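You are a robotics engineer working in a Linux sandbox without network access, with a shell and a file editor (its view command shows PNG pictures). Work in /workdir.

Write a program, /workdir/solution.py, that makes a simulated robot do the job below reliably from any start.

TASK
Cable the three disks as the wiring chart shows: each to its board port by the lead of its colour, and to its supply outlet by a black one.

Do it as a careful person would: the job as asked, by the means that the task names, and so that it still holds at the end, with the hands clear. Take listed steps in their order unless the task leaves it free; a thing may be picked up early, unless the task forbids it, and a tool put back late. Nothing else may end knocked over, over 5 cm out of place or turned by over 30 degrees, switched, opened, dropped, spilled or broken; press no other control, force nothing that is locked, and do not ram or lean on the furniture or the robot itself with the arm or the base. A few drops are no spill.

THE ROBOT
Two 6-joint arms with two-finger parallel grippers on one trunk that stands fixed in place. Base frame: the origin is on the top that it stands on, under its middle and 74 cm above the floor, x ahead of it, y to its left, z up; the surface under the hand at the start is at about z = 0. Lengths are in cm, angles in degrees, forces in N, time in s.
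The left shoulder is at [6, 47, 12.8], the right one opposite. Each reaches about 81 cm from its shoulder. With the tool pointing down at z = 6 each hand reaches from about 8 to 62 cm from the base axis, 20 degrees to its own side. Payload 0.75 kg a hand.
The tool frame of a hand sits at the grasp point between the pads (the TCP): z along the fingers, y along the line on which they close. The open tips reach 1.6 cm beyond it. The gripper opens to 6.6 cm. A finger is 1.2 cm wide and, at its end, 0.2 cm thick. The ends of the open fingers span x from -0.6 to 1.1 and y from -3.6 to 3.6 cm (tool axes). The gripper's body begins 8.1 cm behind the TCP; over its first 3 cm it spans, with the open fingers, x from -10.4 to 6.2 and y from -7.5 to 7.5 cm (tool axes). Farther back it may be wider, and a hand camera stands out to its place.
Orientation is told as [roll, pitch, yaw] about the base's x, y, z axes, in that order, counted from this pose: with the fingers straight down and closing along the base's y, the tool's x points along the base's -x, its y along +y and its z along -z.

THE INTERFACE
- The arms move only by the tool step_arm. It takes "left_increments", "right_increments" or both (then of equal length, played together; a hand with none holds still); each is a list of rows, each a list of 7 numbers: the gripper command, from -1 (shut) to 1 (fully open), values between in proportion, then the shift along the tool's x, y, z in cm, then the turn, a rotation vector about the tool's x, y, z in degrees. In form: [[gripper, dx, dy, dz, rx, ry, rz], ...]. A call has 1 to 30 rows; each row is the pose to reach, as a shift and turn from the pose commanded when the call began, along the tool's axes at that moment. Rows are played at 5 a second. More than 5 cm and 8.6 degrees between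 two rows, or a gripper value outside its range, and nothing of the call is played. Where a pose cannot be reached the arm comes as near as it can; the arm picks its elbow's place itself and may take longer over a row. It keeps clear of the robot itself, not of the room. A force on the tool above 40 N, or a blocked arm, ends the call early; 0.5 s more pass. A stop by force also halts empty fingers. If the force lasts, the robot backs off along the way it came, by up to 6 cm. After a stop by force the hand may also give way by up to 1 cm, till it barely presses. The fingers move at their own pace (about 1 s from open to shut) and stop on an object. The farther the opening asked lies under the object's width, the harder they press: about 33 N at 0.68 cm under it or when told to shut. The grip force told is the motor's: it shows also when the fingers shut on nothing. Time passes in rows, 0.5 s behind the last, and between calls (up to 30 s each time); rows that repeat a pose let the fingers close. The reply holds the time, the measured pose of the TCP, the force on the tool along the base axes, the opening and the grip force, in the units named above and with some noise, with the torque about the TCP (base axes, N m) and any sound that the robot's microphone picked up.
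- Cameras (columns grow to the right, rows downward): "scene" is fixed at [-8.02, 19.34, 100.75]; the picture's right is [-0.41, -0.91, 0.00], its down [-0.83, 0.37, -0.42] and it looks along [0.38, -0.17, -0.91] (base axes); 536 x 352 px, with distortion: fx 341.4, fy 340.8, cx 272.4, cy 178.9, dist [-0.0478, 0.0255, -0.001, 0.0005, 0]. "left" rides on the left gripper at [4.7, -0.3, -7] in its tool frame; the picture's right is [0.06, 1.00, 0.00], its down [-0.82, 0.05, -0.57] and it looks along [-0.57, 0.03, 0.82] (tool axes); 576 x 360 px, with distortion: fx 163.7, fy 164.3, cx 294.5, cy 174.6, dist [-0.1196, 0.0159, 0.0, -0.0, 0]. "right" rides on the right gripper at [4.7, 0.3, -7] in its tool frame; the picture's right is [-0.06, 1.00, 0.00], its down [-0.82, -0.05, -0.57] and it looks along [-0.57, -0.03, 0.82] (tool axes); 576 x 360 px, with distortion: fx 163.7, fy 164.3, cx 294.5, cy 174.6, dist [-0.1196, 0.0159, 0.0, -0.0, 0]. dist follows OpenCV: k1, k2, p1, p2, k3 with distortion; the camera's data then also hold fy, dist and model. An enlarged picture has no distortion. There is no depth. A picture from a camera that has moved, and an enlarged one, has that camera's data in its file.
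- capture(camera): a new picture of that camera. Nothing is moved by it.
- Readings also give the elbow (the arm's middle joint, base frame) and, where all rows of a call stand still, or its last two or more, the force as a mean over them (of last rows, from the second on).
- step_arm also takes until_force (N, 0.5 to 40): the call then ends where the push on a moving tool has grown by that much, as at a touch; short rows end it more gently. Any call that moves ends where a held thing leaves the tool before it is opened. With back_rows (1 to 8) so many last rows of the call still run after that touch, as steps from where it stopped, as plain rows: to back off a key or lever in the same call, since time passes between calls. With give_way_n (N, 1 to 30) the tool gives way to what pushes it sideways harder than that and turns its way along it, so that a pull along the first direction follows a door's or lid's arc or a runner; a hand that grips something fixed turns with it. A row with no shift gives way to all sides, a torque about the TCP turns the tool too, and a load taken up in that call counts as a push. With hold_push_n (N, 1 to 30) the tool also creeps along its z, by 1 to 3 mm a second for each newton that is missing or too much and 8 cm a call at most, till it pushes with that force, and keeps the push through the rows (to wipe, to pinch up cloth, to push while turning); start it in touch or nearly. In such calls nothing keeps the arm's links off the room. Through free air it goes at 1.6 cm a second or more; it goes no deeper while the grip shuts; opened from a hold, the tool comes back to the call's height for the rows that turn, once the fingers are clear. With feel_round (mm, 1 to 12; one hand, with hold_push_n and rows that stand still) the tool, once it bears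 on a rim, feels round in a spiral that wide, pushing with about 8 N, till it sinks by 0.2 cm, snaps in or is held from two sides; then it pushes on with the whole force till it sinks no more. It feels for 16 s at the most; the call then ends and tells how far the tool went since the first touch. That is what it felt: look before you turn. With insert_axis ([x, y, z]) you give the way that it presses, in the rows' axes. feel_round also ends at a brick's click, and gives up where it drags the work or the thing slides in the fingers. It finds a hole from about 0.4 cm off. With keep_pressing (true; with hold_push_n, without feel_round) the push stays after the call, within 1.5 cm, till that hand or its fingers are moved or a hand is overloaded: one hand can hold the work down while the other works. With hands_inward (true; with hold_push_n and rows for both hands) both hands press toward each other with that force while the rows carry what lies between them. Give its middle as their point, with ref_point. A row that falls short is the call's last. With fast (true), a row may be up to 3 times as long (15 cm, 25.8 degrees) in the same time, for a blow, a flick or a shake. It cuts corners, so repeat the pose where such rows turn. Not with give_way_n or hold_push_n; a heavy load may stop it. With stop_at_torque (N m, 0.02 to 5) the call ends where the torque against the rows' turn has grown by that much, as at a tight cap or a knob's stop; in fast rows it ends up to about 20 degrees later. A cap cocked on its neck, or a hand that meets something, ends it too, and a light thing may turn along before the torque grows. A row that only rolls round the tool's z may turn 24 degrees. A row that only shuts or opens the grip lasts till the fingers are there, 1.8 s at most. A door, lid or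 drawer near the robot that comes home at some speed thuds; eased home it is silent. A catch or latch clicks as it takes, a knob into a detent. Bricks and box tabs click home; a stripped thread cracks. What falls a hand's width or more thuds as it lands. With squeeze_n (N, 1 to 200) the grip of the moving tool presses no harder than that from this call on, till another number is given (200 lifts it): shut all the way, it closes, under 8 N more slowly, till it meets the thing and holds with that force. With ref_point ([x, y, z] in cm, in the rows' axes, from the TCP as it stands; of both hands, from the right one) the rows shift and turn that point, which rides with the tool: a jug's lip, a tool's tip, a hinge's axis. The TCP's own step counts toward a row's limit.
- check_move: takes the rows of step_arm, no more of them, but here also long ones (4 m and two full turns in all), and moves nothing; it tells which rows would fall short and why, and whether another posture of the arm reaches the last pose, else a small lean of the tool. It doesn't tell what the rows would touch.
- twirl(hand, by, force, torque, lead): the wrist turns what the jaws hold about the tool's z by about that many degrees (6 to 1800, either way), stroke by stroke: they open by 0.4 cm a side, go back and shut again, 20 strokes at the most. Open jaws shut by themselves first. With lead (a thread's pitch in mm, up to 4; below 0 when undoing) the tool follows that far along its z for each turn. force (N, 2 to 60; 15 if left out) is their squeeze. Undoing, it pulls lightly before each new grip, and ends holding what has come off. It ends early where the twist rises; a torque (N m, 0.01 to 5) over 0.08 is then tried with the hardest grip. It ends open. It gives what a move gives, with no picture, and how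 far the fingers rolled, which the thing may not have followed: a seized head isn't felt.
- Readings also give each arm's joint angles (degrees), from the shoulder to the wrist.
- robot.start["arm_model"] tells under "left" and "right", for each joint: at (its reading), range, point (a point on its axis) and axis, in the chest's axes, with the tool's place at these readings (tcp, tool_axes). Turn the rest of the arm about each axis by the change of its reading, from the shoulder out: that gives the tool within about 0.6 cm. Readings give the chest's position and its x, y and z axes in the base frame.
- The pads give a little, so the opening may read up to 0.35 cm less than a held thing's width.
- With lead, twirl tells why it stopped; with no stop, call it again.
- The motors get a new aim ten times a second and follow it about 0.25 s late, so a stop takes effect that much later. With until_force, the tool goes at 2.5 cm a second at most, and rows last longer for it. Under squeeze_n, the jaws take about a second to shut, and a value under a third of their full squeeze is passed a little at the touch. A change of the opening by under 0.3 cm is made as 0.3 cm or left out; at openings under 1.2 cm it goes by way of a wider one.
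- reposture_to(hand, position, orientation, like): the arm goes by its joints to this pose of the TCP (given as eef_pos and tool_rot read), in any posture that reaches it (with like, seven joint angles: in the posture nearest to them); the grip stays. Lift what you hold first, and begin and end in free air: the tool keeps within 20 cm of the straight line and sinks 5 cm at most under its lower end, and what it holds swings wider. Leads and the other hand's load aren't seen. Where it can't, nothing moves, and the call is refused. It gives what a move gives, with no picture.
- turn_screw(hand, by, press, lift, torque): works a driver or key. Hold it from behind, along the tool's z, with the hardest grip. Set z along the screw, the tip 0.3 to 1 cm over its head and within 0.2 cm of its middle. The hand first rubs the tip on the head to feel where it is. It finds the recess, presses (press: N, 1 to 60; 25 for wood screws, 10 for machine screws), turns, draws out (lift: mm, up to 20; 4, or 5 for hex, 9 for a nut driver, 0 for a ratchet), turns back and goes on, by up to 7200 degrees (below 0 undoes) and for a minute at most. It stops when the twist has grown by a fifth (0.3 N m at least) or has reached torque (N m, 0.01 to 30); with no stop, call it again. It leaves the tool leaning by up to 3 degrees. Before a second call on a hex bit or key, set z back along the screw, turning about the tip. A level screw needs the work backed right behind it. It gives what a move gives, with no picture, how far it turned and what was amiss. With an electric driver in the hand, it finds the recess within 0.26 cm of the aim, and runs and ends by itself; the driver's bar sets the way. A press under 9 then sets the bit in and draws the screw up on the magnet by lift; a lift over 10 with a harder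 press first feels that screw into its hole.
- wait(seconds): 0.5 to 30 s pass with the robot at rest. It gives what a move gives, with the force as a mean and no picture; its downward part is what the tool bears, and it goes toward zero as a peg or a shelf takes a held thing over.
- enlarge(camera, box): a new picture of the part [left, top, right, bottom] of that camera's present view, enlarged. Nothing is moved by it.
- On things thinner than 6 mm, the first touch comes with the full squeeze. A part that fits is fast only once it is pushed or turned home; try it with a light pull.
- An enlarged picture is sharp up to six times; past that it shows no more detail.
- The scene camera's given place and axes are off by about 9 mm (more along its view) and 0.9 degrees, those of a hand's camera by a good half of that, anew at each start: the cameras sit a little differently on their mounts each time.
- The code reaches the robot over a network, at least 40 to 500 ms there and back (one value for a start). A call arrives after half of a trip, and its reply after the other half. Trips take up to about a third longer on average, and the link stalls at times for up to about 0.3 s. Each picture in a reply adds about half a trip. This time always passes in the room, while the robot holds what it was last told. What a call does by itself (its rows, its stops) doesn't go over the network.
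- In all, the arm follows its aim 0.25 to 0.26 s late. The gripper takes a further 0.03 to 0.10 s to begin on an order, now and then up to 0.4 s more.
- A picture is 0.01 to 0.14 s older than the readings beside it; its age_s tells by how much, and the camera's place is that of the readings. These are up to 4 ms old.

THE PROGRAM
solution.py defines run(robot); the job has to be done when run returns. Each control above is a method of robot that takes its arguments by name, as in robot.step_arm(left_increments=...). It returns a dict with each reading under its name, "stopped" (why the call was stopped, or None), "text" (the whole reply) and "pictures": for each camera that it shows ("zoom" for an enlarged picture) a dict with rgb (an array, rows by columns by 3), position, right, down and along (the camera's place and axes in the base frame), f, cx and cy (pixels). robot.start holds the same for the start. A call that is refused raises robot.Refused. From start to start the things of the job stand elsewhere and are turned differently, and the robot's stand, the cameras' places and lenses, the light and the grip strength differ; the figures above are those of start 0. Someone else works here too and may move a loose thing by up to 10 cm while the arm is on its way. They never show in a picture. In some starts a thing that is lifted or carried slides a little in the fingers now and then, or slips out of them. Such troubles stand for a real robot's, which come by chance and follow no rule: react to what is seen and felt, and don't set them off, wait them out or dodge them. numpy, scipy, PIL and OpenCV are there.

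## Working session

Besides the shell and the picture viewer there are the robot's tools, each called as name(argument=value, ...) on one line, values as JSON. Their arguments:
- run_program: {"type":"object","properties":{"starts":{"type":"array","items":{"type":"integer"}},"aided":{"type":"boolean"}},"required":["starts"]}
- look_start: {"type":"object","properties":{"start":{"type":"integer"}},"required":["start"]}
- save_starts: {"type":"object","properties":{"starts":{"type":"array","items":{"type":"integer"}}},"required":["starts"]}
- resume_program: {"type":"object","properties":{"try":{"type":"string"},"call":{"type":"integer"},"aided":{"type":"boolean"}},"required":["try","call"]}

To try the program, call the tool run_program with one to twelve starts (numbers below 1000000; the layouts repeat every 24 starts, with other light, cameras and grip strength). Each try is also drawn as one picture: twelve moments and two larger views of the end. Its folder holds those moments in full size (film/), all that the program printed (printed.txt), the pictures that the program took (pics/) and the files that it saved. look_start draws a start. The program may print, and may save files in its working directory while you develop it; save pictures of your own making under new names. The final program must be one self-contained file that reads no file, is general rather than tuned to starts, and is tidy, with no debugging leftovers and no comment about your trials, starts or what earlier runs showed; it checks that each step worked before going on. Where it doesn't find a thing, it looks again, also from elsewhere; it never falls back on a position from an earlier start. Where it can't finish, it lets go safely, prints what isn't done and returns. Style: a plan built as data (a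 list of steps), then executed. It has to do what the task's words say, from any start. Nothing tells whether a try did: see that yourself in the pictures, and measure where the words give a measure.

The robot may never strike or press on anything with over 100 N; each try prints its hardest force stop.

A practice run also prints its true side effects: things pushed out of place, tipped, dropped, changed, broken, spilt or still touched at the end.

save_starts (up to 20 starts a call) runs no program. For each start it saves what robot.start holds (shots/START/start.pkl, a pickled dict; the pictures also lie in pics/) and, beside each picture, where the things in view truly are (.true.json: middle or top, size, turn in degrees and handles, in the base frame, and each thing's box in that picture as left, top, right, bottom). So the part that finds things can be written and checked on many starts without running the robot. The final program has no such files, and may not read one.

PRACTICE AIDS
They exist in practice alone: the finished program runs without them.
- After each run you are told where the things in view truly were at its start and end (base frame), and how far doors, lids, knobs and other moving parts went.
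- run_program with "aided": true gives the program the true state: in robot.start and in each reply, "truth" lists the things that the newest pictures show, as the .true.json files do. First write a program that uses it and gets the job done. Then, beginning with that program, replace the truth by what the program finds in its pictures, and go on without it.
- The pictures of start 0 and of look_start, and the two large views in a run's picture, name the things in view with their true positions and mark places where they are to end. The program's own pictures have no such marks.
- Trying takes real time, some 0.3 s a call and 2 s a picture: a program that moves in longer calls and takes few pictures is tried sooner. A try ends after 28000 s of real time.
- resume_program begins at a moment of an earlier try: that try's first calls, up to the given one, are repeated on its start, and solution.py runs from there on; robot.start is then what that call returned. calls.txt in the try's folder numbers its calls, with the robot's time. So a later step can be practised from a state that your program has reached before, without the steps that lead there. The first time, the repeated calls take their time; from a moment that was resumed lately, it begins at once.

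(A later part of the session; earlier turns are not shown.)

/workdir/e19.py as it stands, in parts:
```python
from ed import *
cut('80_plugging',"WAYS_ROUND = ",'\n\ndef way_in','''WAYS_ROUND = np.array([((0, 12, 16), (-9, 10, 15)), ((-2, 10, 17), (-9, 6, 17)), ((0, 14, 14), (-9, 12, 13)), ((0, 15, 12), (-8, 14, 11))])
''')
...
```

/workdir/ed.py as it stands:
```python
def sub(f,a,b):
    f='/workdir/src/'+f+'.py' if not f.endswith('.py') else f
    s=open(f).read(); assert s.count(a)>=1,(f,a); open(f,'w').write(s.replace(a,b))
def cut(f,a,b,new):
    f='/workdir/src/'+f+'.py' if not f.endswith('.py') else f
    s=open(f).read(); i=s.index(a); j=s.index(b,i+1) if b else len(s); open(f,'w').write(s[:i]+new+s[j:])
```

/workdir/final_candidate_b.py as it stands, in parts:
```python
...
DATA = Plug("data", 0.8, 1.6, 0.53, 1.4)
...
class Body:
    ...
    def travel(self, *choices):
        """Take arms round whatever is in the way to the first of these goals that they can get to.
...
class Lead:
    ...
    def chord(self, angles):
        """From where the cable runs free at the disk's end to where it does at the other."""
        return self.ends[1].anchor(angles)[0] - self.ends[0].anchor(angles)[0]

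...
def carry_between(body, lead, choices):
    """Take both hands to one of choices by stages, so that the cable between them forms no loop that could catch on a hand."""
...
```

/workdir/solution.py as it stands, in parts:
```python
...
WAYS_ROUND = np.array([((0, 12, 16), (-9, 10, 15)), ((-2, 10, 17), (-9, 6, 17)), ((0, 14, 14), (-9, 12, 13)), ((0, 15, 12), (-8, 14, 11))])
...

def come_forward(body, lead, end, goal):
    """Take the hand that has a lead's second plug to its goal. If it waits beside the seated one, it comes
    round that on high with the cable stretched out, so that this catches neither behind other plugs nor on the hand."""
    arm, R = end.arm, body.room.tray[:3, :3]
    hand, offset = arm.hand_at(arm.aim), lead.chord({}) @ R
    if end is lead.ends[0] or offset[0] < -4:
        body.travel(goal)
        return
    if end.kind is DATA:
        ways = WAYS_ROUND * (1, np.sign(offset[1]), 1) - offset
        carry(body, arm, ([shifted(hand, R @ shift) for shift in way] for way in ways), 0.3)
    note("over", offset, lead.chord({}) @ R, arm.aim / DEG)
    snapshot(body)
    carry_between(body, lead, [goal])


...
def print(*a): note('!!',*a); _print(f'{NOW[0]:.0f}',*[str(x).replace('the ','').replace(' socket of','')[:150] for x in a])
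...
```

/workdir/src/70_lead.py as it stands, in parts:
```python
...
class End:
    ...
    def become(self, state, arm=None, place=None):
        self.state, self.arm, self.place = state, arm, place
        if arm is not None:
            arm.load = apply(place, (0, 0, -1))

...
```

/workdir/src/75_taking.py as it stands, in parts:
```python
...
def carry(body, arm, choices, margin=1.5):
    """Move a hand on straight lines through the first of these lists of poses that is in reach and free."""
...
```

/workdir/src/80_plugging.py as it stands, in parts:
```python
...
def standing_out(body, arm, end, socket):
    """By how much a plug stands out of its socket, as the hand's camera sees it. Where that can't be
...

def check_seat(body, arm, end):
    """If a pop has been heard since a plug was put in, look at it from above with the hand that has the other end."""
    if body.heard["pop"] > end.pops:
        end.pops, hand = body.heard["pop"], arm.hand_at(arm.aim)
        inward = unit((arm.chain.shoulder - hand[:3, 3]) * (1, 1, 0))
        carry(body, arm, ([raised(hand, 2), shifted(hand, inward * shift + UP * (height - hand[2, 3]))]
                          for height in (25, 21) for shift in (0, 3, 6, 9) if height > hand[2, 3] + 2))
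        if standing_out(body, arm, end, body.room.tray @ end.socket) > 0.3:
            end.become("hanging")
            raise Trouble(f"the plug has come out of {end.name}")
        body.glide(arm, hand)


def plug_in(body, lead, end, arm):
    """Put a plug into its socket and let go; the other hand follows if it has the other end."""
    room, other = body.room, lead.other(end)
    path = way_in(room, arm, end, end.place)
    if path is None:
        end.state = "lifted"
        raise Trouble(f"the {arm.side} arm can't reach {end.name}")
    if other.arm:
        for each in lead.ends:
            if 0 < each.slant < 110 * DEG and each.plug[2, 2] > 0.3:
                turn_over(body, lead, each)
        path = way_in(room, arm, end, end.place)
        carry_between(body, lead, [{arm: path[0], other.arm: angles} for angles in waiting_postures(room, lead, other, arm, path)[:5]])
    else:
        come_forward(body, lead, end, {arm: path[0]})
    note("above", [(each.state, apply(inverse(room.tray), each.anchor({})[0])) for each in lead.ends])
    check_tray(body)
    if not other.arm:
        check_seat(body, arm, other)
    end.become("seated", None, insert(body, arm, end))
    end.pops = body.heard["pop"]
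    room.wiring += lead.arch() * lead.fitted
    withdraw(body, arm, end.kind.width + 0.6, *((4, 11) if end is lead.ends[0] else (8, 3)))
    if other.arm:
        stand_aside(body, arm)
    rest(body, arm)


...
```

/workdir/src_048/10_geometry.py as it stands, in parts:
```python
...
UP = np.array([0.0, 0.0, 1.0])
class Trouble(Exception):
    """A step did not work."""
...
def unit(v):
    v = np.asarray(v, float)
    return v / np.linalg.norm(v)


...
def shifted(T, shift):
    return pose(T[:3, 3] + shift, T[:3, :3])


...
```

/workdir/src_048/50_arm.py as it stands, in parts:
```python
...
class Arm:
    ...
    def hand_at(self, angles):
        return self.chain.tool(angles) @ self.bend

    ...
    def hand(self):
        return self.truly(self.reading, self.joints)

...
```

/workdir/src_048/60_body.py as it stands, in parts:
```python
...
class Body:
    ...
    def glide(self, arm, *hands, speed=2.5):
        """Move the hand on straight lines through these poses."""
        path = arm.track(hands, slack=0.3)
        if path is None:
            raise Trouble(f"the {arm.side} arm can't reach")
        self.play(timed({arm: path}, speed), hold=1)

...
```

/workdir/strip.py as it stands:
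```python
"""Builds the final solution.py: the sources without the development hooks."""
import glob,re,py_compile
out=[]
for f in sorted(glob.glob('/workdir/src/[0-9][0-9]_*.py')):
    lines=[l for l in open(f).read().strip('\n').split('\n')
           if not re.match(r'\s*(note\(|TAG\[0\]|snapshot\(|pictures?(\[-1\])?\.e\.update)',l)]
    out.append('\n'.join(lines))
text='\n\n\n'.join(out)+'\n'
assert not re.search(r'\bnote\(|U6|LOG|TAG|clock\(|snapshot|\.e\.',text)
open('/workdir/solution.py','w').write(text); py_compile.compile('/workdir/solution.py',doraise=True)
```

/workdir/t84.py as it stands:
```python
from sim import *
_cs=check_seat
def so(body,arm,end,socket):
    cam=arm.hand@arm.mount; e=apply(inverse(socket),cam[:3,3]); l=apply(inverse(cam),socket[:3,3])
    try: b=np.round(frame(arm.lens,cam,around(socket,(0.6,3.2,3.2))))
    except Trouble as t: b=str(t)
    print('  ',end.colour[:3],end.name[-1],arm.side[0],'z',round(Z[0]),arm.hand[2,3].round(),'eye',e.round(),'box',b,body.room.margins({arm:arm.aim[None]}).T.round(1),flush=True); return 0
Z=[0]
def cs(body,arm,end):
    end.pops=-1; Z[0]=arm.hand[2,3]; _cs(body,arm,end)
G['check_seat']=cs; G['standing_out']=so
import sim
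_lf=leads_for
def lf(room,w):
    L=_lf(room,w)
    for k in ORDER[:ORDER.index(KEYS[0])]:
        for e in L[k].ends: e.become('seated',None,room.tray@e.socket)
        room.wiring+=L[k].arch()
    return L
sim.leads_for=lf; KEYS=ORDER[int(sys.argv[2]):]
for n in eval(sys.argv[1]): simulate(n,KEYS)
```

```bash
cd /workdir && export OMP_NUM_THREADS=1 && cat s1.txt | tail -12 && python3 - <<'E'
from ed import *
cut('80_plugging','def check_seat','def plug_in','''def check_seat(body, arm, end):
    """If a pop has been heard since a plug was put in, look at it from above with the hand that has the other end."""
    if body.heard["pop"] <= end.pops:
        return
    end.pops, hand = body.heard["pop"], arm.hand_at(arm.aim)
    inward = unit((arm.chain.shoulder - hand[:3, 3]) * (1, 1, 0))
    views = ([shifted(hand, inward * shift + UP * (height - hand[2, 3]))] for height in (25, 22) for shift in (0, 3, 6, 9))
    if hand[2, 3] > 21 or carry(body, arm, views, 0.3):
        if standing_out(body, arm, end, body.room.tray @ end.socket) > 0.3:
            end.become("hanging")
            raise Trouble(f"the plug has come out of {end.name}")
        body.glide(arm, hand)


''')
E
(timeout 40 python3 t84.py "(13,19,1)" 5 > s1.txt 2>&1 &) ; timeout 40 python3 t84.py "(7,)" 2 > s2.txt 2>&1; sleep 1; cat s1.txt s2.txt; grep -n "def track" -A22 src/50_arm.py
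```

```text
8 [27.61 -5.87] 4s rows 510 singular 17
   
   red 1 r z 18 25.0 eye [ 19.  -2. -15.] box [264.  54. 360. 114.] [[ 8.4 20.5  2.7  9.   6.1  7.9  6.8]]
1 [31.16 -6.34] 3s rows 465 singular 0
   
   red 1 r z 18 25.0 eye [ 18.   1. -15.] box [242.  50. 338. 110.] [[ 6.4 22.1  3.9  9.   7.1  6.9  6.2]]
5 [23.03 -6.43] 7s rows 504 singular 9
   
   red 1 r z 18 18.0 eye [18.  1. -8.] box [244. 103. 340. 163.] [[ 6.2 17.7  1.   9.  11.4  2.6 12.9]]
10 [32.61 -4.77] 4s rows 548 singular 28
   
   red 1 r z 18 25.0 eye [ 18.   1. -15.] box [242.  49. 338. 109.] [[ 8.5 21.1  4.   9.   7.   7.   6.1]]
   red 1 r z 11 22.0 eye [ 21.  -8. -12.] box [307.  79. 403. 139.] [[ 8.9 24.7  1.3  9.   4.8  9.2  9.9]]
13 [32.33 -5.79] 4s rows 518 singular 18
   
   red 1 r z 18 25.0 eye [ 19.  -2. -15.] box [264.  54. 360. 114.] [[ 8.2 19.9  2.7  9.   6.1  7.9  6.8]]
19 [31.63 -5.72] 3s rows 480 singular 0
   
   red 1 r z 18 25.0 eye [ 19.  -2. -15.] box [264.  54. 360. 114.] [[ 8.4 20.5  2.7  9.   6.1  7.9  6.8]]
1 [31.16 -6.34] 4s rows 473 singular 0
   
22 [26.64 -6.33] 4s rows 471 singular 4
   
   bla 3 r z 23 23.0 eye [ 20.  -1. -13.] box [258.  68. 354. 128.] [[10.2 47.4  7.8  9.   6.8  7.2  8.2]]
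   bla 2 r z 23 23.0 eye [ 20.  -7. -13.] box [303.  66. 399. 126.] [[10.2 42.9  1.   9.   4.9  9.1  8.7]]
   bla 1 r z 23 23.0 eye [ 20. -13. -13.] box [345.  66. 441. 126.] [[10.1 38.4  0.5  9.   1.4 12.6  9.3]]
   red 1 r z 18 25.0 eye [ 18.   1. -15.] box [242.  49. 338. 109.] [[ 8.3 21.1  4.   9.   7.   7.   6.1]]
7 [ 32.37 -10.37] 18s rows 2287 singular 41
   
107:    def track(self, hands, start=None, slack=1.0):
108-        """Joint angles along straight lines through these poses, or None if the arm can't follow."""
109-        path = [self.aim if start is None else start]
110-        for goal in hands:
111-            origin = self.hand_at(path[-1])
112-            distance, angle = gap(origin, goal)
113-            count = math.ceil(max(distance / 1.5, angle / (5 * DEG), 1))
114-            for k in range(1, count + 1):
115-                found = self.postures(between(origin, goal, k / count), path[-1], slack)
116-                if not found or np.abs(found[0] - path[-1]).max() > 35 * DEG:
117-                    return None
118-                path.append(found[0])
119-        return np.array(path)
120-
121-    def strain_for(self, point, force):
122-        """By how much the joints' commands must lead them for the hand to press at a point of its frame."""
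123-        moves = [apply(self.hand_at(self.aim + step), point) - apply(self.hand_at(self.aim), point) for step in 1e-4 * np.eye(6)]
124-        return np.array(moves) @ force / 1e-4 / STIFFNESS
125-
126-    def rows(self, path, strains):
127-        """Rows of step_arm for a path of true joint angles, and the state after the last of them."""
128-        told, lead, rows = self.told, self.lead, []
129-        for angles, strain in zip(path, strains):
```

```bash
cd /workdir && export OMP_NUM_THREADS=1 && python3 - <<'E'
from ed import *
cut('80_plugging','def come_forward','def check_seat','''def come_forward(body, lead, end, goal):
    """Take the hand that has a lead's second plug to its goal. A data plug that waits beside the seated one comes
    round that on high with the cable stretched out, so that this catches neither behind other plugs nor on the hand."""
    arm, R = end.arm, body.room.tray[:3, :3]
    hand, offset = arm.hand_at(arm.aim), lead.chord({}) @ R
    if end is lead.ends[1] and end.kind is DATA and offset[0] > -4:
        ways = WAYS_ROUND * (1, np.sign(offset[1]), 1) - offset
        carry(body, arm, ([shifted(hand, R @ shift) for shift in way] for way in ways), 0.3)
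        carry_between(body, lead, [goal])
    else:
        body.travel(goal)


''')
E
(timeout 30 python3 t84.py "(13,10)" 4 > s1.txt 2>&1 &) ; timeout 30 python3 sim.py "(3,)" v; cat s1.txt; python3 strip.py; python3 chk.py; rm -rf src_050; cp -r src src_050; cp solution.py final_candidate_c.py; diff final_candidate_b.py solution.py
```

```text
3 [32.22 -7.33] 23s rows 3498 singular 36
   yel2: pick-l1 take-r0 plug-r0 plug-l1
   blu3: pick-l1 take-r0 plug-r0 plug-l1
   bla3: pick-r1 hand-l1 take-r0 plug-r0 hand-r1 plug-r1
   bla2: pick-r1 hand-l1 take-r0 plug-r0 hand-r1 plug-r1
   bla1: pick-r0 hand-l0 take-r1 plug-l0 plug-r1
   red1: pick-l0 take-r1 plug-l0 plug-r1
   bla 1 r z 23 23.0 eye [ 20. -13. -13.] box [345.  66. 441. 126.] [[ 9.8 33.1  0.5  9.   1.4 12.6  9.3]]
   red 1 r z 11 22.0 eye [ 21.  -8. -12.] box [307.  79. 403. 139.] [[ 8.9 24.7  1.3  9.   4.8  9.2  9.9]]
13 [32.33 -5.79] 11s rows 963 singular 16
   red1: pick-l0 take-r1 plug-l0[4s] plug-r1
   bla 1 r z 23 23.0 eye [ 20. -13. -13.] box [345.  66. 441. 126.] [[ 9.9 33.4  0.5  9.   1.4 12.6  9.3]]
   red 1 r z 18 25.0 eye [ 19.  -2. -15.] box [264.  54. 360. 114.] [[ 7.9 18.9  2.7  9.   6.1  7.9  6.9]]
10 [32.61 -4.77] 8s rows 1000 singular 33
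   
twice []
undefined ['count', 'side', 'tilt', 'twist', 'x']
unused ['run']
unused methods []
unread attrs []
1469c1469
<     fingers with which an arm gets the plug to its socket."""
---
>     fingers with which an arm gets the plug to its socket. pops counts those that had been heard when it was last known to be home."""
1473c1473
<         self.best_slant = SLANT
---
>         self.best_slant, self.pops = SLANT, 0
1544c1544
<         """Joint angles of both arms, this part of the way to goals, at which the cable has swung round
---
>         """Joint angles of the arms, this part of the way to goals, at which the cable has swung round
1547c1547
<             return dict(zip(goals, angles.reshape(2, 6)))
---
>             return dict(zip(goals, angles.reshape(-1, 6)))
1554c1554
<         weights = np.tile([6, 6, 6, 60, 60, 60], 2)
---
>         weights = np.tile([6, 6, 6, 60, 60, 60], len(goals))
1760c1760
< def carry(body, arm, choices):
---
> def carry(body, arm, choices, margin=1.5):
1766c1766
<             if (clear > min(clear[0] - 0.3, 1.5)).all():
---
>             if (clear > min(clear[0] - 0.3, margin)).all():
2070,2071c2070,2071
< # A plug's ways over the seated one: along the tray's depth, toward the hand's side, and upward.
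< WAYS_OVER = np.array([((0, 12, 16), (-9, 10, 15)), ((0, 14, 14), (-9, 12, 13)), ((0, 15, 12), (-8, 14, 11))])
---
> # A plug's ways round the seated one: along the tray's depth, toward the hand's side, and upward.
> WAYS_ROUND = np.array([((0, 12, 16), (-9, 10, 15)), ((-2, 10, 17), (-9, 6, 17)), ((0, 14, 14), (-9, 12, 13)), ((0, 15, 12), (-8, 14, 11))])
2117c2117
<     """Take both hands to one of choices by stages, so that the cable between them forms no loop that could catch on a hand."""
---
>     """Take hands to one of choices by stages, so that their lead's cable forms no loop that could catch on a hand."""
2122c2122
<         if in_range and (then > np.minimum(np.minimum(now, last), 0) - 0.8).all() and body.travel(stage, *choices) is not stage:
---
>         if in_range and (then > np.minimum(np.minimum(now, last), 0) - 1.6 / len(stage)).all() and body.travel(stage, *choices) is not stage:
2255,2261c2255,2279
< def lift_over(body, lead, end):
<     """Bring a data plug that waits low beside the seated one forward on high, so that its cable doesn't catch behind other plugs."""
<     hand, R = end.arm.hand_at(end.arm.aim), body.room.tray[:3, :3]
<     offset = lead.chord({}) @ R
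<     if end is lead.ends[1] and end.kind is DATA and offset[0] > -4 and offset[2] < 10:
<         ways = WAYS_OVER * (1, np.sign(offset[1]), 1) - offset
<         carry(body, end.arm, ([shifted(hand, R @ shift) for shift in way] for way in ways))
---
> def come_forward(body, lead, end, goal):
>     """Take the hand that has a lead's second plug to its goal. A data plug that waits beside the seated one comes
>     round that on high with the cable stretched out, so that this catches neither behind other plugs nor on the hand."""
>     arm, R = end.arm, body.room.tray[:3, :3]
>     hand, offset = arm.hand_at(arm.aim), lead.chord({}) @ R
>     if end is lead.ends[1] and end.kind is DATA and offset[0] > -4:
>         ways = WAYS_ROUND * (1, np.sign(offset[1]), 1) - offset
>         carry(body, arm, ([shifted(hand, R @ shift) for shift in way] for way in ways), 0.3)
>         carry_between(body, lead, [goal])
>     else:
>         body.travel(goal)
> 
> 
> def check_seat(body, arm, end):
>     """If a pop has been heard since a plug was put in, look at it from above with the hand that has the other end."""
>     if body.heard["pop"] <= end.pops:
>         return
>     end.pops, hand = body.heard["pop"], arm.hand_at(arm.aim)
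>     inward = unit((arm.chain.shoulder - hand[:3, 3]) * (1, 1, 0))
>     views = ([shifted(hand, inward * shift + UP * (height - hand[2, 3]))] for height in (25, 22) for shift in (0, 3, 6, 9))
>     if hand[2, 3] > 21 or carry(body, arm, views, 0.3):
>         if standing_out(body, arm, end, body.room.tray @ end.socket) > 0.3:
>             end.become("hanging")
>             raise Trouble(f"the plug has come out of {end.name}")
>         body.glide(arm, hand)
2278,2279c2296
<         lift_over(body, lead, end)
<         body.travel({arm: path[0]})
---
>         come_forward(body, lead, end, {arm: path[0]})
2280a2298,2299
>     if not other.arm:
>         check_seat(body, arm, other)
2281a2301
>     end.pops = body.heard["pop"]
```

run_program(starts=[723,739,721,722,724,727,728,729,733,735,737,743])

```text
start 723: the program ran to its end; ended at 1501 s after 651 calls; force stops 0; side effects: none; picture: runs/050_start723/film.png
truly, at the start (base frame, cm): red data lead middle [17.9, 26.1, 0.2]; red data plug middle [17.3, 16.6, 0.4], turned 101.0 degrees; red data plug middle [22.0, 17.5, 0.4], turned 101.0 degrees; black power lead middle [17.2, -26.4, 0.3]; black power plug middle [12.6, -18.0, 0.4], turned -76.0 degrees; black power plug middle [17.3, -16.9, 0.6], turned -76.0 degrees; yellow data lead middle [35.6, 22.7, 0.2]; yellow data plug middle [32.1, 14.1, 0.4], turned 84.0 degrees; yellow data plug middle [36.8, 13.1, 0.4], turned 75.0 degrees; black power lead middle [33.0, -37.0, 0.3]; black power plug middle [31.2, -27.6, 0.4], turned -94.0 degrees; black power plug middle [36.0, -27.9, 0.6], turned -94.0 degrees; blue data lead middle [40.9, 27.7, 0.2]; blue data plug middle [38.6, 18.4, 0.4], turned 91.0 degrees; blue data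 plug middle [43.4, 18.5, 0.4], turned 91.0 degrees; black power lead middle [44.2, -42.3, 0.3]
truly, at the end (base frame, cm): red data lead middle [36.5, 6.8, 13.8]; red data plug middle [33.0, 5.4, 3.4], turned 178.0 degrees; red data plug middle [41.8, 4.6, 12.8], turned -2.0 degrees; black power lead middle [35.1, -4.4, 17.9]; black power plug middle [41.7, 1.4, 12.8], turned 177.0 degrees; black power plug middle [30.2, -11.7, 8.8], turned -1.0 degrees; yellow data lead middle [38.7, 0.0, 13.0]; yellow data plug middle [32.8, 0.9, 3.4], turned -3.0 degrees; yellow data plug middle [41.4, -5.9, 12.8], turned 178.0 degrees; black power lead middle [35.2, -16.1, 15.9]; black power plug middle [40.8, -19.5, 12.8], turned 178.0 degrees; black power plug middle [29.8, -20.7, 8.8], turned -2.0 degrees; blue data lead middle [37.9, -8.2, 12.5]; blue data plug middle [32.6, -3.6, 3.4], turned -4.0 degrees; blue data plug middle [41.0, -16.3, 12.8], turned 178.0 degrees; black power lead middle [36.6, -13.7, 16.7]

start 739: the program ran to its end; ended at 1344 s after 617 calls; force stops 0; side effects: none; picture: runs/050_start739/film.png
truly, at the start (base frame, cm): red data lead middle [12.7, 19.4, 0.2]; red data plug middle [9.1, 10.6, 0.4], turned 82.0 degrees; red data plug middle [13.8, 10.0, 0.4], turned 82.0 degrees; black power lead middle [8.6, -28.8, 0.3]; black power plug middle [8.8, -19.3, 0.4], turned -105.0 degrees; black power plug middle [13.4, -20.6, 0.6], turned -105.0 degrees; yellow data lead middle [28.9, 28.1, 0.2]; yellow data plug middle [30.5, 18.7, 0.4], turned 114.0 degrees; yellow data plug middle [34.9, 20.6, 0.4], turned 114.0 degrees; black power lead middle [31.0, -39.6, 0.3]; black power plug middle [29.5, -30.2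, 0.4], turned -96.0 degrees; black power plug middle [34.3, -30.7, 0.6], turned -96.0 degrees; blue data lead middle [41.9, 28.4, 0.2]; blue data plug middle [38.8, 19.3, 0.4], turned 91.0 degrees; blue data plug middle [43.6, 19.4, 0.4], turned 80.0 degrees; black power lead middle [43.0, -41.2, 0.3]
truly, at the end (base frame, cm): red data lead middle [35.3, 8.2, 13.1]; red data plug middle [31.1, 6.7, 3.4], turned 179.0 degrees; red data plug middle [40.0, 6.1, 12.9], turned -2.0 degrees; black power lead middle [33.2, -3.4, 18.5]; black power plug middle [39.9, 2.9, 12.8], turned 178.0 degrees; black power plug middle [28.5, -10.4, 8.8], turned -1.0 degrees; yellow data lead middle [34.1, -0.7, 15.4]; yellow data plug middle [39.7, -4.4, 12.8], turned 180.0 degrees; yellow data plug middle [31.0, 2.3, 3.4], turned -2.0 degrees; black power lead middle [33.4, -15.1, 17.2]; black power plug middle [39.4, -18.1, 12.8], turned 180.0 degrees; black power plug middle [28.4, -19.4, 8.8], turned -1.0 degrees; blue data lead middle [32.9, -10.2, 13.5]; blue data plug middle [39.5, -14.9, 12.8], turned 179.0 degrees; blue data plug middle [30.9, -2.2, 3.4], turned -3.0 degrees; black power lead middle [32.6, -7.9, 16.2]

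start 721: the program ran to its end; ended at 1614 s after 710 calls; force stops 0; side effects: none; picture: runs/050_start721/film.png
truly, at the start (base frame, cm): red data lead middle [25.0, 29.5, 0.2]; red data plug middle [24.0, 21.3, 0.4], turned 113.0 degrees; red data plug middle [28.8, 21.1, 0.4], turned 89.0 degrees; black power lead middle [23.6, -38.5, 0.3]; black power plug middle [17.2, -31.5, 0.4], turned -62.0 degrees; black power plug middle [21.4, -29.2, 0.6], turned -62.0 degrees; yellow data lead middle [33.7, 28.6, 0.3]; yellow data plug middle [33.8, 19.2, 0.4], turned 101.0 degrees; yellow data plug middle [38.4, 20.6, 0.4], turned 84.0 degrees; black power lead middle [32.4, -36.9, 0.3]; black power plug middle [30.0, -27.6, 0.4], turned -90.0 degrees; black power plug middle [34.8, -27.8, 0.6], turned -92.0 degrees; blue data lead middle [39.3, 23.2, 0.2]; blue data plug middle [38.7, 13.7, 0.4], turned 100.0 degrees; blue data plug middle [43.4, 14.6, 0.4], turned 101.0 degrees; black power lead middle [40.3, -41.8, 0.3]
truly, at the end (base frame, cm): red data lead middle [38.1, 6.4, 14.4]; red data plug middle [40.1, 6.0, 12.9], turned -1.0 degrees; red data plug middle [31.4, 6.6, 3.4], turned 179.0 degrees; black power lead middle [32.9, -7.9, 15.7]; black power plug middle [40.0, -7.7, 12.8], turned 180.0 degrees; black power plug middle [29.0, -15.1, 8.8], turned 0.0 degrees; yellow data lead middle [37.8, 2.5, 12.5]; yellow data plug middle [31.3, 2.1, 3.4], turned -1.0 degrees; yellow data plug middle [40.1, -4.4, 12.8], turned 180.0 degrees; black power lead middle [33.6, -19.4, 18.0]; black power plug middle [39.9, -18.2, 12.8], turned -179.0 degrees; black power plug middle [28.9, -19.6, 8.8], turned 0.0 degrees; blue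 data lead middle [33.6, -9.4, 14.8]; blue data plug middle [39.9, -15.0, 12.8], turned 179.0 degrees; blue data plug middle [31.2, -2.4, 3.4], turned -2.0 degrees; black power lead middle [33.8, -3.9, 18.5]

start 722: the program ran to its end; ended at 1571 s after 720 calls; force stops 0; side effects: none; picture: runs/050_start722/film.png
truly, at the start (base frame, cm): red data lead middle [13.5, 26.8, 0.2]; red data plug middle [15.9, 17.6, 0.4], turned 119.0 degrees; red data plug middle [20.1, 19.9, 0.4], turned 119.0 degrees; black power lead middle [24.0, -39.3, 0.3]; black power plug middle [18.9, -31.3, 0.4], turned -70.0 degrees; black power plug middle [23.4, -29.7, 0.6], turned -71.0 degrees; yellow data lead middle [35.1, 26.4, 0.2]; yellow data plug middle [32.0, 17.3, 0.4], turned 86.0 degrees; yellow data plug middle [36.8, 17.0, 0.4], turned 86.0 degrees; black power lead middle [31.7, -37.3, 0.3]; black power plug middle [31.4, -27.7, 0.4], turned -102.0 degrees; black power plug middle [36.1, -29.0, 0.6], turned -104.0 degrees; blue data lead middle [44.7, 27.7, 0.2]; blue data plug middle [40.4, 19.2, 0.4], turned 78.0 degrees; blue data plug middle [45.1, 18.2, 0.4], turned 78.0 degrees; black power lead middle [49.7, -39.3, 0.3]
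truly, at the end (base frame, cm): red data lead middle [34.7, 4.3, 13.0]; red data plug middle [38.1, 5.9, 12.8], turned -6.0 degrees; red data plug middle [29.2, 7.2, 3.5], turned 174.0 degrees; black power lead middle [32.9, -12.5, 15.5]; black power plug middle [36.6, -7.7, 12.8], turned 174.0 degrees; black power plug middle [25.0, -14.2, 8.8], turned -6.0 degrees; yellow data lead middle [32.8, 1.1, 13.5]; yellow data plug middle [37.0, -4.5, 12.8], turned -6.0 degrees; yellow data plug middle [28.8, 2.7, 3.4], turned 174.0 degrees; black power lead middle [29.0, -19.4, 17.9]; black power plug middle [35.5, -18.2, 12.8], turned 175.0 degrees; black power plug middle [24.5, -18.6, 8.8], turned -6.0 degrees; blue data lead middle [33.5, -6.6, 11.4]; blue data plug middle [28.3, -1.7, 3.4], turned -7.0 degrees; blue data plug middle [35.9, -15.0, 12.8], turned 174.0 degrees; black power lead middle [30.7, -3.2, 18.5]
the black lead from the power socket of disk 2 to supply outlet 2: the plug has slid in the fingers
the black lead from the power socket of disk 1 to supply outlet 1: the hanging plug is nowhere to be seen

start 724: the program ran to its end; ended at 1749 s after 667 calls; force stops 0; side effects: none; picture: runs/050_start724/film.png
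truly, at the start (base frame, cm): red data lead middle [21.3, 17.5, 0.2]; red data plug middle [18.1, 8.6, 0.4], turned 85.0 degrees; red data plug middle [22.8, 8.1, 0.4], turned 85.0 degrees; black power lead middle [18.0, -24.4, 0.3]; black power plug middle [13.1, -16.3, 0.4], turned -73.0 degrees; black power plug middle [17.7, -14.9, 0.6], turned -73.0 degrees; yellow data lead middle [31.2, 34.0, 0.2]; yellow data plug middle [28.3, 24.9, 0.4], turned 93.0 degrees; yellow data plug middle [32.9, 26.1, 0.4], turned 73.0 degrees; black power lead middle [30.5, -33.7, 0.3]; black power plug middle [30.4, -24.2, 0.4], turned -104.0 degrees; black power plug middle [35.1, -25.3, 0.6], turned -104.0 degrees; blue data lead middle [48.8, 31.4, 0.2]; blue data plug middle [45.1, 22.6, 0.4], turned 82.0 degrees; blue data plug middle [49.9, 22.0, 0.4], turned 82.0 degrees; black power lead middle [45.8, -30.7, 0.3]
truly, at the end (base frame, cm): red data lead middle [40.2, 9.8, 14.8]; red data plug middle [36.9, 13.4, 3.4], turned 179.0 degrees; red data plug middle [45.7, 12.9, 12.8], turned 179.0 degrees; black power lead middle [38.0, -2.7, 17.1]; black power plug middle [45.5, -0.8, 12.8], turned 179.0 degrees; black power plug middle [34.6, -8.2, 8.9], turned -1.0 degrees; yellow data lead middle [38.9, 4.2, 11.5]; yellow data plug middle [45.6, 2.4, 12.8], turned -180.0 degrees; yellow data plug middle [36.8, 8.9, 3.4], turned -1.0 degrees; black power lead middle [41.8, 0.8, 16.2]; black power plug middle [45.7, 9.7, 12.8], turned -1.0 degrees; black power plug middle [34.6, -3.7, 8.8], turned 180.0 degrees; blue data lead middle [43.4, 0.2, 12.6]; blue data plug middle [36.8, 4.4, 3.4], turned -1.0 degrees; blue data plug middle [45.5, -8.1, 12.8], turned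 180.0 degrees; black power lead middle [39.1, -12.9, 17.9]
the black lead from the power socket of disk 1 to supply outlet 1: the plug isn't where it was
the black lead from the power socket of disk 1 to supply outlet 1: the hanging plug is nowhere to be seen

start 727: the program ran to its end; ended at 2357 s after 960 calls; force stops 5, the hardest at 56 N; side effects: none; picture: runs/050_start727/film.png
truly, at the start (base frame, cm): red data lead middle [14.5, 21.3, 0.2]; red data plug middle [15.0, 11.8, 0.4], turned 107.0 degrees; red data plug middle [19.6, 13.2, 0.4], turned 107.0 degrees; black power lead middle [24.6, -40.7, 0.3]; black power plug middle [19.8, -32.4, 0.4], turned -74.0 degrees; black power plug middle [24.4, -31.1, 0.6], turned -74.0 degrees; yellow data lead middle [34.2, 21.5, 0.2]; yellow data plug middle [28.2, 14.1, 0.4], turned 65.0 degrees; yellow data plug middle [32.6, 12.1, 0.4], turned 65.0 degrees; black power lead middle [36.2, -44.6, 0.3]; black power plug middle [31.4, -36.4, 0.4], turned -75.0 degrees; black power plug middle [36.1, -35.1, 0.6], turned -75.0 degrees; blue data lead middle [42.2, 23.4, 0.2]; blue data plug middle [40.1, 14.0, 0.4], turned 98.0 degrees; blue data plug middle [44.8, 14.7, 0.4], turned 84.0 degrees; black power lead middle [45.1, -42.7, 0.3]
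truly, at the end (base frame, cm): red data lead middle [35.9, 3.2, 15.6]; red data plug middle [41.9, 1.1, 12.8], turned -5.0 degrees; red data plug middle [32.9, 2.2, 3.5], turned 175.0 degrees; black power lead middle [33.3, -23.4, 18.2]; black power plug middle [39.8, -23.0, 12.8], turned 176.0 degrees; black power plug middle [28.8, -23.7, 8.8], turned -4.0 degrees; yellow data lead middle [38.5, -3.7, 12.4]; yellow data plug middle [32.6, -2.2, 3.5], turned -4.0 degrees; yellow data plug middle [40.9, -9.4, 12.9], turned 177.0 degrees; black power lead middle [34.1, -7.7, 16.8]; black power plug middle [41.6, -2.1, 12.8], turned -5.0 degrees; black power plug middle [29.6, -14.7, 8.9], turned 177.0 degrees; blue data lead middle [38.2, -10.6, 13.7]; blue data plug middle [32.3, -6.7, 3.4], turned -6.0 degrees; blue data plug middle [40.1, -19.8, 12.8], turned 176.0 degrees; black power lead middle [34.9, -17.1, 17.4]
the yellow lead from the data socket of disk 2 to board port 2: the right arm can't reach
the black lead from the power socket of disk 1 to supply outlet 1: stopped in row 4 (right hand): the force on the tool passed its limit at 40 N (the readings are from after the stop); the commanded pose is now the measured one
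the black lead from the power socket of disk 1 to supply outlet 1: stopped in row 4 (right hand): the force on the tool passed its limit at 52 N (the readings are from after the stop); the commanded pose is now the measured one
the black lead from the power socket of disk 1 to supply outlet 1: stopped in row 4 (right hand): the force on the tool passed its limit at 56 N (the readings are from after the stop); the commanded pose is now the measured one
the black lead from the power socket of disk 1 to supply outlet 1: stopped in row 4 (right hand): the force on the tool passed its limit at 49 N (the readings are from after the stop); the commanded pose is now the measured one
the black lead from the power socket of disk 1 to supply outlet 1: stopped in row 5 (right hand): the force on the tool passed its limit at 49 N (the readings are from after the stop); the commanded pose is now the measured one
the black lead from the power socket of disk 1 to supply outlet 1: the plug isn't where it was

start 728: the program ran to its end; ended at 1624 s after 648 calls; force stops 0; side effects: none; picture: runs/050_start728/film.png
truly, at the start (base frame, cm): red data lead middle [15.0, 24.7, 0.2]; red data plug middle [16.6, 15.3, 0.4], turned 114.0 degrees; red data plug middle [21.0, 17.3, 0.4], turned 114.0 degrees; black power lead middle [21.8, -39.5, 0.3]; black power plug middle [18.9, -30.4, 0.4], turned -87.0 degrees; black power plug middle [23.7, -30.2, 0.6], turned -87.0 degrees; yellow data lead middle [32.3, 27.1, 0.2]; yellow data plug middle [31.2, 17.6, 0.4], turned 98.0 degrees; yellow data plug middle [35.9, 18.3, 0.4], turned 98.0 degrees; black power lead middle [35.3, -36.0, 0.3]; black power plug middle [31.4, -27.5, 0.4], turned 104.0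 degrees; black power plug middle [36.0, -26.4, 0.6], turned 71.0 degrees; blue data lead middle [57.7, 19.0, 0.2]; blue data plug middle [51.0, 12.2, 0.4], turned 60.0 degrees; blue data plug middle [55.2, 9.9, 0.4], turned 60.0 degrees; black power lead middle [43.1, -42.8, 0.3]
truly, at the end (base frame, cm): red data lead middle [31.9, 9.3, 11.0]; red data plug middle [35.7, 6.5, 12.8], turned -179.0 degrees; red data plug middle [26.7, 6.7, 3.4], turned -178.0 degrees; black power lead middle [29.1, -7.9, 15.2]; black power plug middle [35.9, -7.2, 12.8], turned -178.0 degrees; black power plug middle [25.2, -15.0, 8.8], turned 2.0 degrees; yellow data lead middle [30.5, 0.4, 15.2]; yellow data plug middle [35.9, -4.0, 12.8], turned -178.0 degrees; yellow data plug middle [26.9, 2.2, 3.4], turned 1.0 degrees; black power lead middle [30.1, -20.1, 17.6]; black power plug middle [36.1, -17.7, 12.8], turned -178.0 degrees; black power plug middle [25.2, -19.5, 8.8], turned 2.0 degrees; blue data lead middle [32.5, -6.3, 12.3]; blue data plug middle [26.9, -2.3, 3.4], turned 0.0 degrees; blue data plug middle [36.1, -14.5, 12.8], turned -177.0 degrees; black power lead middle [29.3, -3.0, 18.1]
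the red lead from the data socket of disk 1 to board port 1: the plug has slid in the fingers

start 729: the program ran to its end; ended at 1577 s after 677 calls; force stops 0; side effects: none; picture: runs/050_start729/film.png
truly, at the start (base frame, cm): red data lead middle [11.5, 28.4, 0.2]; red data plug middle [11.8, 18.9, 0.4], turned 107.0 degrees; red data plug middle [16.4, 20.2, 0.4], turned 107.0 degrees; black power lead middle [5.4, -18.1, 0.3]; black power plug middle [5.7, -8.6, 0.4], turned -106.0 degrees; black power plug middle [10.3, -9.9, 0.6], turned -107.0 degrees; yellow data lead middle [29.2, 30.2, 0.4]; yellow data plug middle [23.5, 22.1, 0.4], turned 168.0 degrees; yellow data plug middle [28.5, 21.0, 0.4], turned 104.0 degrees; black power lead middle [25.3, -33.0, 0.3]; black power plug middle [25.8, -23.5, 0.4], turned -108.0 degrees; black power plug middle [30.4, -25.0, 0.6], turned -108.0 degrees; blue data lead middle [36.4, 31.3, 0.3]; blue data plug middle [39.8, 22.4, 0.4], turned 130.0 degrees; blue data plug middle [43.9, 25.1, 0.4], turned 171.0 degrees; black power lead middle [37.2, -33.9, 0.3]
truly, at the end (base frame, cm): red data lead middle [34.0, 9.9, 13.1]; red data plug middle [36.7, 12.2, 12.8], turned 6.0 degrees; red data plug middle [27.8, 11.5, 3.4], turned -172.0 degrees; black power lead middle [33.9, 0.5, 16.6]; black power plug middle [37.1, 9.0, 12.8], turned -174.0 degrees; black power plug middle [27.9, -5.8, 8.8], turned 6.0 degrees; yellow data lead middle [32.5, 6.2, 13.6]; yellow data plug middle [37.9, 1.8, 12.8], turned 7.0 degrees; yellow data plug middle [28.4, 7.0, 3.4], turned -173.0 degrees; black power lead middle [31.2, -5.0, 14.6]; black power plug middle [38.3, -1.4, 12.8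], turned -174.0 degrees; black power plug middle [28.4, -10.3, 8.8], turned 7.0 degrees; blue data lead middle [32.1, -5.0, 13.1]; blue data plug middle [39.3, -8.7, 12.8], turned -173.0 degrees; blue data plug middle [28.9, 2.6, 3.4], turned 6.0 degrees; black power lead middle [33.5, -9.5, 16.3]
the yellow lead from the data socket of disk 2 to board port 2: the right arm can't reach
the black lead from the power socket of disk 3 to supply outlet 3: there is no free way for the arm
the black lead from the power socket of disk 3 to supply outlet 3: there is no free way for the arm

start 733: the program ran to its end; ended at 1334 s after 612 calls; force stops 0; side effects: none; picture: runs/050_start733/film.png
truly, at the start (base frame, cm): red data lead middle [16.0, 26.3, 0.2]; red data plug middle [19.2, 17.4, 0.4], turned 125.0 degrees; red data plug middle [23.2, 20.1, 0.4], turned 125.0 degrees; black power lead middle [25.8, -38.6, 0.3]; black power plug middle [18.9, -32.0, 0.4], turned -57.0 degrees; black power plug middle [23.0, -29.4, 0.6], turned -61.0 degrees; yellow data lead middle [32.3, 28.7, 0.2]; yellow data plug middle [30.7, 19.2, 0.4], turned 102.0 degrees; yellow data plug middle [35.3, 20.6, 0.4], turned 83.0 degrees; black power lead middle [33.8, -40.0, 0.3]; black power plug middle [31.1, -30.8, 0.4], turned -90.0 degrees; black power plug middle [35.9, -30.8, 0.6], turned -89.0 degrees; blue data lead middle [46.2, 25.0, 0.2]; blue data plug middle [41.4, 16.8, 0.4], turned 74.0 degrees; blue data plug middle [46.0, 15.5, 0.4], turned 74.0 degrees; black power lead middle [46.6, -39.1, 0.3]
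truly, at the end (base frame, cm): red data lead middle [39.6, 3.7, 12.7]; red data plug middle [42.9, 4.9, 12.8], turned -11.0 degrees; red data plug middle [34.2, 6.7, 3.4], turned 171.0 degrees; black power lead middle [32.4, -18.7, 18.2]; black power plug middle [38.9, -19.0, 12.8], turned 171.0 degrees; black power plug middle [27.9, -18.8, 8.8], turned -9.0 degrees; yellow data lead middle [35.1, -4.3, 12.5]; yellow data plug middle [41.2, -5.5, 12.8], turned 172.0 degrees; yellow data plug middle [33.5, 2.3, 3.4], turned -9.0 degrees; black power lead middle [33.8, -8.2, 15.6]; black power plug middle [40.7, -8.7, 12.8], turned 170.0 degrees; black power plug middle [28.6, -14.3, 8.9], turned -9.0 degrees; blue data lead middle [38.5, -7.4, 12.8]; blue data plug middle [32.8, -2.2, 3.6], turned -10.0 degrees; blue data plug middle [39.5, -15.8, 12.8], turned 171.0 degrees; black power lead middle [35.0, -3.6, 18.4]

start 735: the program ran to its end; ended at 1398 s after 645 calls; force stops 0; side effects: none; picture: runs/050_start735/film.png
truly, at the start (base frame, cm): red data lead middle [22.1, 33.5, 0.2]; red data plug middle [18.8, 25.5, 0.4], turned 89.0 degrees; red data plug middle [23.3, 24.0, 0.4], turned 97.0 degrees; black power lead middle [20.5, -32.7, 0.3]; black power plug middle [19.1, -23.3, 0.4], turned -96.0 degrees; black power plug middle [23.8, -23.8, 0.6], turned -96.0 degrees; yellow data lead middle [29.5, 33.0, 0.2]; yellow data plug middle [30.7, 23.5, 0.4], turned 112.0 degrees; yellow data plug middle [35.2, 25.3, 0.4], turned 112.0 degrees; black power lead middle [31.7, -32.4, 0.3]; black power plug middle [30.0, -23.0, 0.4], turned -94.0 degrees; black power plug middle [34.8, -23.3, 0.6], turned -94.0 degrees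; blue data lead middle [41.9, 32.3, 0.2]; blue data plug middle [44.1, 23.0, 0.4], turned 118.0 degrees; blue data plug middle [48.4, 25.3, 0.4], turned 118.0 degrees; black power lead middle [50.8, -27.2, 0.3]
truly, at the end (base frame, cm): red data lead middle [29.4, 12.9, 15.0]; red data plug middle [26.7, 11.5, 3.4], turned -8.0 degrees; red data plug middle [35.4, 9.8, 12.8], turned 171.0 degrees; black power lead middle [26.8, -6.4, 19.3]; black power plug middle [33.4, -3.8, 12.8], turned 172.0 degrees; black power plug middle [21.5, -9.7, 8.8], turned -8.0 degrees; yellow data lead middle [28.3, 3.5, 15.7]; yellow data plug middle [33.9, -0.6, 12.8], turned 172.0 degrees; yellow data plug middle [26.0, 7.0, 3.4], turned -9.0 degrees; black power lead middle [26.0, -10.7, 15.9]; black power plug middle [31.9, -14.2, 12.8], turned 172.0 degrees; black power plug middle [20.8, -14.2, 8.8], turned -9.0 degrees; blue data lead middle [26.8, -4.7, 14.8]; blue data plug middle [32.4, -11.0, 12.8], turned 173.0 degrees; blue data plug middle [25.4, 2.6, 3.6], turned -9.0 degrees; black power lead middle [27.7, 1.1, 18.6]
the black lead from the power socket of disk 3 to supply outlet 3: the plug isn't where it was

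start 737: the program ran to its end; ended at 1605 s after 632 calls; force stops 1, the hardest at 40 N; side effects: none; picture: runs/050_start737/film.png
truly, at the start (base frame, cm): red data lead middle [21.9, 23.8, 0.2]; red data plug middle [17.3, 15.4, 0.4], turned 76.0 degrees; red data plug middle [21.9, 14.3, 0.4], turned 76.0 degrees; black power lead middle [21.0, -36.9, 0.3]; black power plug middle [14.8, -29.6, 0.4], turned -64.0 degrees; black power plug middle [19.2, -27.5, 0.6], turned -64.0 degrees; yellow data lead middle [28.9, 24.5, 0.2]; yellow data plug middle [26.6, 15.2, 0.4], turned 91.0 degrees; yellow data plug middle [31.4, 15.3, 0.4], turned 91.0 degrees; black power lead middle [39.6, -39.4, 0.6]; black power plug middle [31.4, -34.7, 0.4], turned -43.0 degrees; black power plug middle [34.8, -31.0, 0.6], turned -47.0 degrees; blue data lead middle [42.8, 23.2, 0.2]; blue data plug middle [44.1, 13.7, 0.4], turned 112.0 degrees; blue data plug middle [48.5, 15.6, 0.4], turned 112.0 degrees; black power lead middle [43.6, -39.1, 0.3]
truly, at the end (base frame, cm): red data lead middle [41.0, 3.9, 12.8]; red data plug middle [44.1, 5.9, 12.8], turned 3.0 degrees; red data plug middle [35.1, 5.8, 3.4], turned -177.0 degrees; black power lead middle [39.2, -15.5, 16.3]; black power plug middle [45.2, -18.3, 12.8], turned -176.0 degrees; black power plug middle [34.4, -20.4, 8.8], turned 4.0 degrees; yellow data lead middle [38.1, -2.5, 15.5]; yellow data plug middle [44.6, -4.6, 12.8], turned -175.0 degrees; yellow data plug middle [35.4, 1.4, 3.4], turned 2.0 degrees; black power lead middle [40.1, -11.8, 17.3]; black power plug middle [44.8, -7.8, 12.8], turned -177.0 degrees; black power plug middle [34.1, -15.9, 8.8],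 turned 3.0 degrees; blue data lead middle [38.4, -10.1, 14.1]; blue data plug middle [45.1, -15.1, 12.8], turned -176.0 degrees; blue data plug middle [35.6, -3.1, 3.4], turned 2.0 degrees; black power lead middle [37.9, -3.8, 17.8]
press: stopped in row 3 (right hand): the force on the tool passed its limit at 40 N (the readings are from after the stop); the commanded pose is now the measured one

start 743: the program ran to its end; ended at 1372 s after 645 calls; force stops 0; side effects: none; picture: runs/050_start743/film.png
truly, at the start (base frame, cm): red data lead middle [18.9, 31.6, 0.2]; red data plug middle [14.0, 23.5, 0.4], turned 74.0 degrees; red data plug middle [18.6, 22.1, 0.4], turned 74.0 degrees; black power lead middle [18.0, -23.8, 0.3]; black power plug middle [11.4, -16.8, 0.4], turned -61.0 degrees; black power plug middle [15.7, -14.5, 0.6], turned -61.0 degrees; yellow data lead middle [32.4, 33.3, 0.2]; yellow data plug middle [28.3, 24.7, 0.4], turned 85.0 degrees; yellow data plug middle [33.0, 24.0, 0.4], turned 74.0 degrees; black power lead middle [32.4, -33.4, 0.3]; black power plug middle [30.4, -24.0, 0.4], turned -92.0 degrees; black power plug middle [35.2, -24.2, 0.6], turned -92.0 degrees; blue data lead middle [42.8, 33.4, 0.2]; blue data plug middle [38.8, 25.2, 0.4], turned 88.0 degrees; blue data plug middle [43.4, 23.9, 0.4], turned 74.0 degrees; black power lead middle [43.6, -34.4, 0.3]
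truly, at the end (base frame, cm): red data lead middle [35.3, 7.1, 13.7]; red data plug middle [40.8, 10.2, 12.8], turned 179.0 degrees; red data plug middle [31.9, 10.6, 3.4], turned -1.0 degrees; black power lead middle [34.3, 0.3, 18.6]; black power plug middle [40.7, 7.0, 12.8], turned -180.0 degrees; black power plug middle [29.8, -6.6, 8.8], turned 1.0 degrees; yellow data lead middle [37.8, 5.4, 12.3]; yellow data plug middle [31.8, 6.1, 3.5], turned 0.0 degrees; yellow data plug middle [40.7, -0.3, 12.8], turned -179.0 degrees; black power lead middle [34.6, -11.1, 17.0]; black power plug middle [40.7, -14.0, 12.8], turned -180.0 degrees; black power plug middle [29.8, -15.6, 8.8], turned 1.0 degrees; blue data lead middle [37.9, -1.3, 12.6]; blue data plug middle [31.9, 1.6, 3.4], turned -1.0 degrees; blue data plug middle [40.7, -10.8, 12.8], turned -179.0 degrees; black power lead middle [33.5, -4.5, 16.6]
the black lead from the power socket of disk 2 to supply outlet 2: the hanging plug is nowhere to be seen
the red lead from the data socket of disk 1 to board port 1: the right arm can't reach the plug
```

```bash
cd /workdir && cmp solution.py final_candidate_c.py; ls runs/050_start727/film; python3 - <<'E'
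import cv2,glob
for f in sorted(glob.glob('runs/050_start727/film/*'))[-3:]: print(f,cv2.imread(f).shape)
print(cv2.imread('runs/050_start727/film.png').shape)
E
grep -n -i "stop" runs/050_start727/calls.txt | cut -c1-200 | head; head -3 runs/050_start727/calls.txt; cat pq.py
```

```text
00_0s.png
01_59s.png
02_128s.png
03_209s.png
04_329s.png
05_515s.png
06_789s.png
07_983s.png
08_1215s.png
09_1499s.png
10_1945s.png
11_2357s.png
runs/050_start727/film/09_1499s.png (400, 640, 3)
runs/050_start727/film/10_1945s.png (400, 640, 3)
runs/050_start727/film/11_2357s.png (400, 640, 3)
(1000, 1280, 3)
1 1.1 s reposture_to
2 2.0 s reposture_to
3 6.1 s step_arm
import sys,glob,cv2,json,numpy as np
run,t0,t1=sys.argv[1],float(sys.argv[2]),float(sys.argv[3])
calls=[l.split() for l in open(f'runs/{run}/calls.txt') if 'enlarge' in l]
pics=sorted((f for f in glob.glob(f'runs/{run}/pics/*.png')+glob.glob(f'runs/{run}/pics/*.jpg') if 'zoom' in f),key=lambda f:int(f.split('/')[-1].split('_')[0]))
print(len(calls),len(pics))
W,H=eval(sys.argv[5]) if len(sys.argv)>5 else (300,200); N=1500//W; ims=[]
for c,f in zip(calls,pics):
    if t0<=float(c[1])<=t1:
        im=cv2.imread(f); k=min(W/im.shape[1],H/im.shape[0]); im=cv2.resize(((im/255.)**0.7*255).astype(np.uint8),None,fx=k,fy=k,interpolation=cv2.INTER_AREA)[:H,:W]
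        o=np.zeros((H,W,3),np.uint8); o[:im.shape[0],:im.shape[1]]=im; j=json.load(open(f[:-4]+'.json'))
        cv2.putText(o,f"{f.split('/')[-1][:3]} c{c[0]} t{float(c[1]):.0f} {np.round(j['position']).astype(int)}",(2,14),0,0.45,(0,255,255),1); ims.append(o)
ims+=[np.zeros((H,W,3),np.uint8)]*(-len(ims)%N)
cv2.imwrite(sys.argv[4] if len(sys.argv)>4 else 'v/a.png',np.vstack([np.hstack(ims[i:i+N]) for i in range(0,len(ims),N)]))
```

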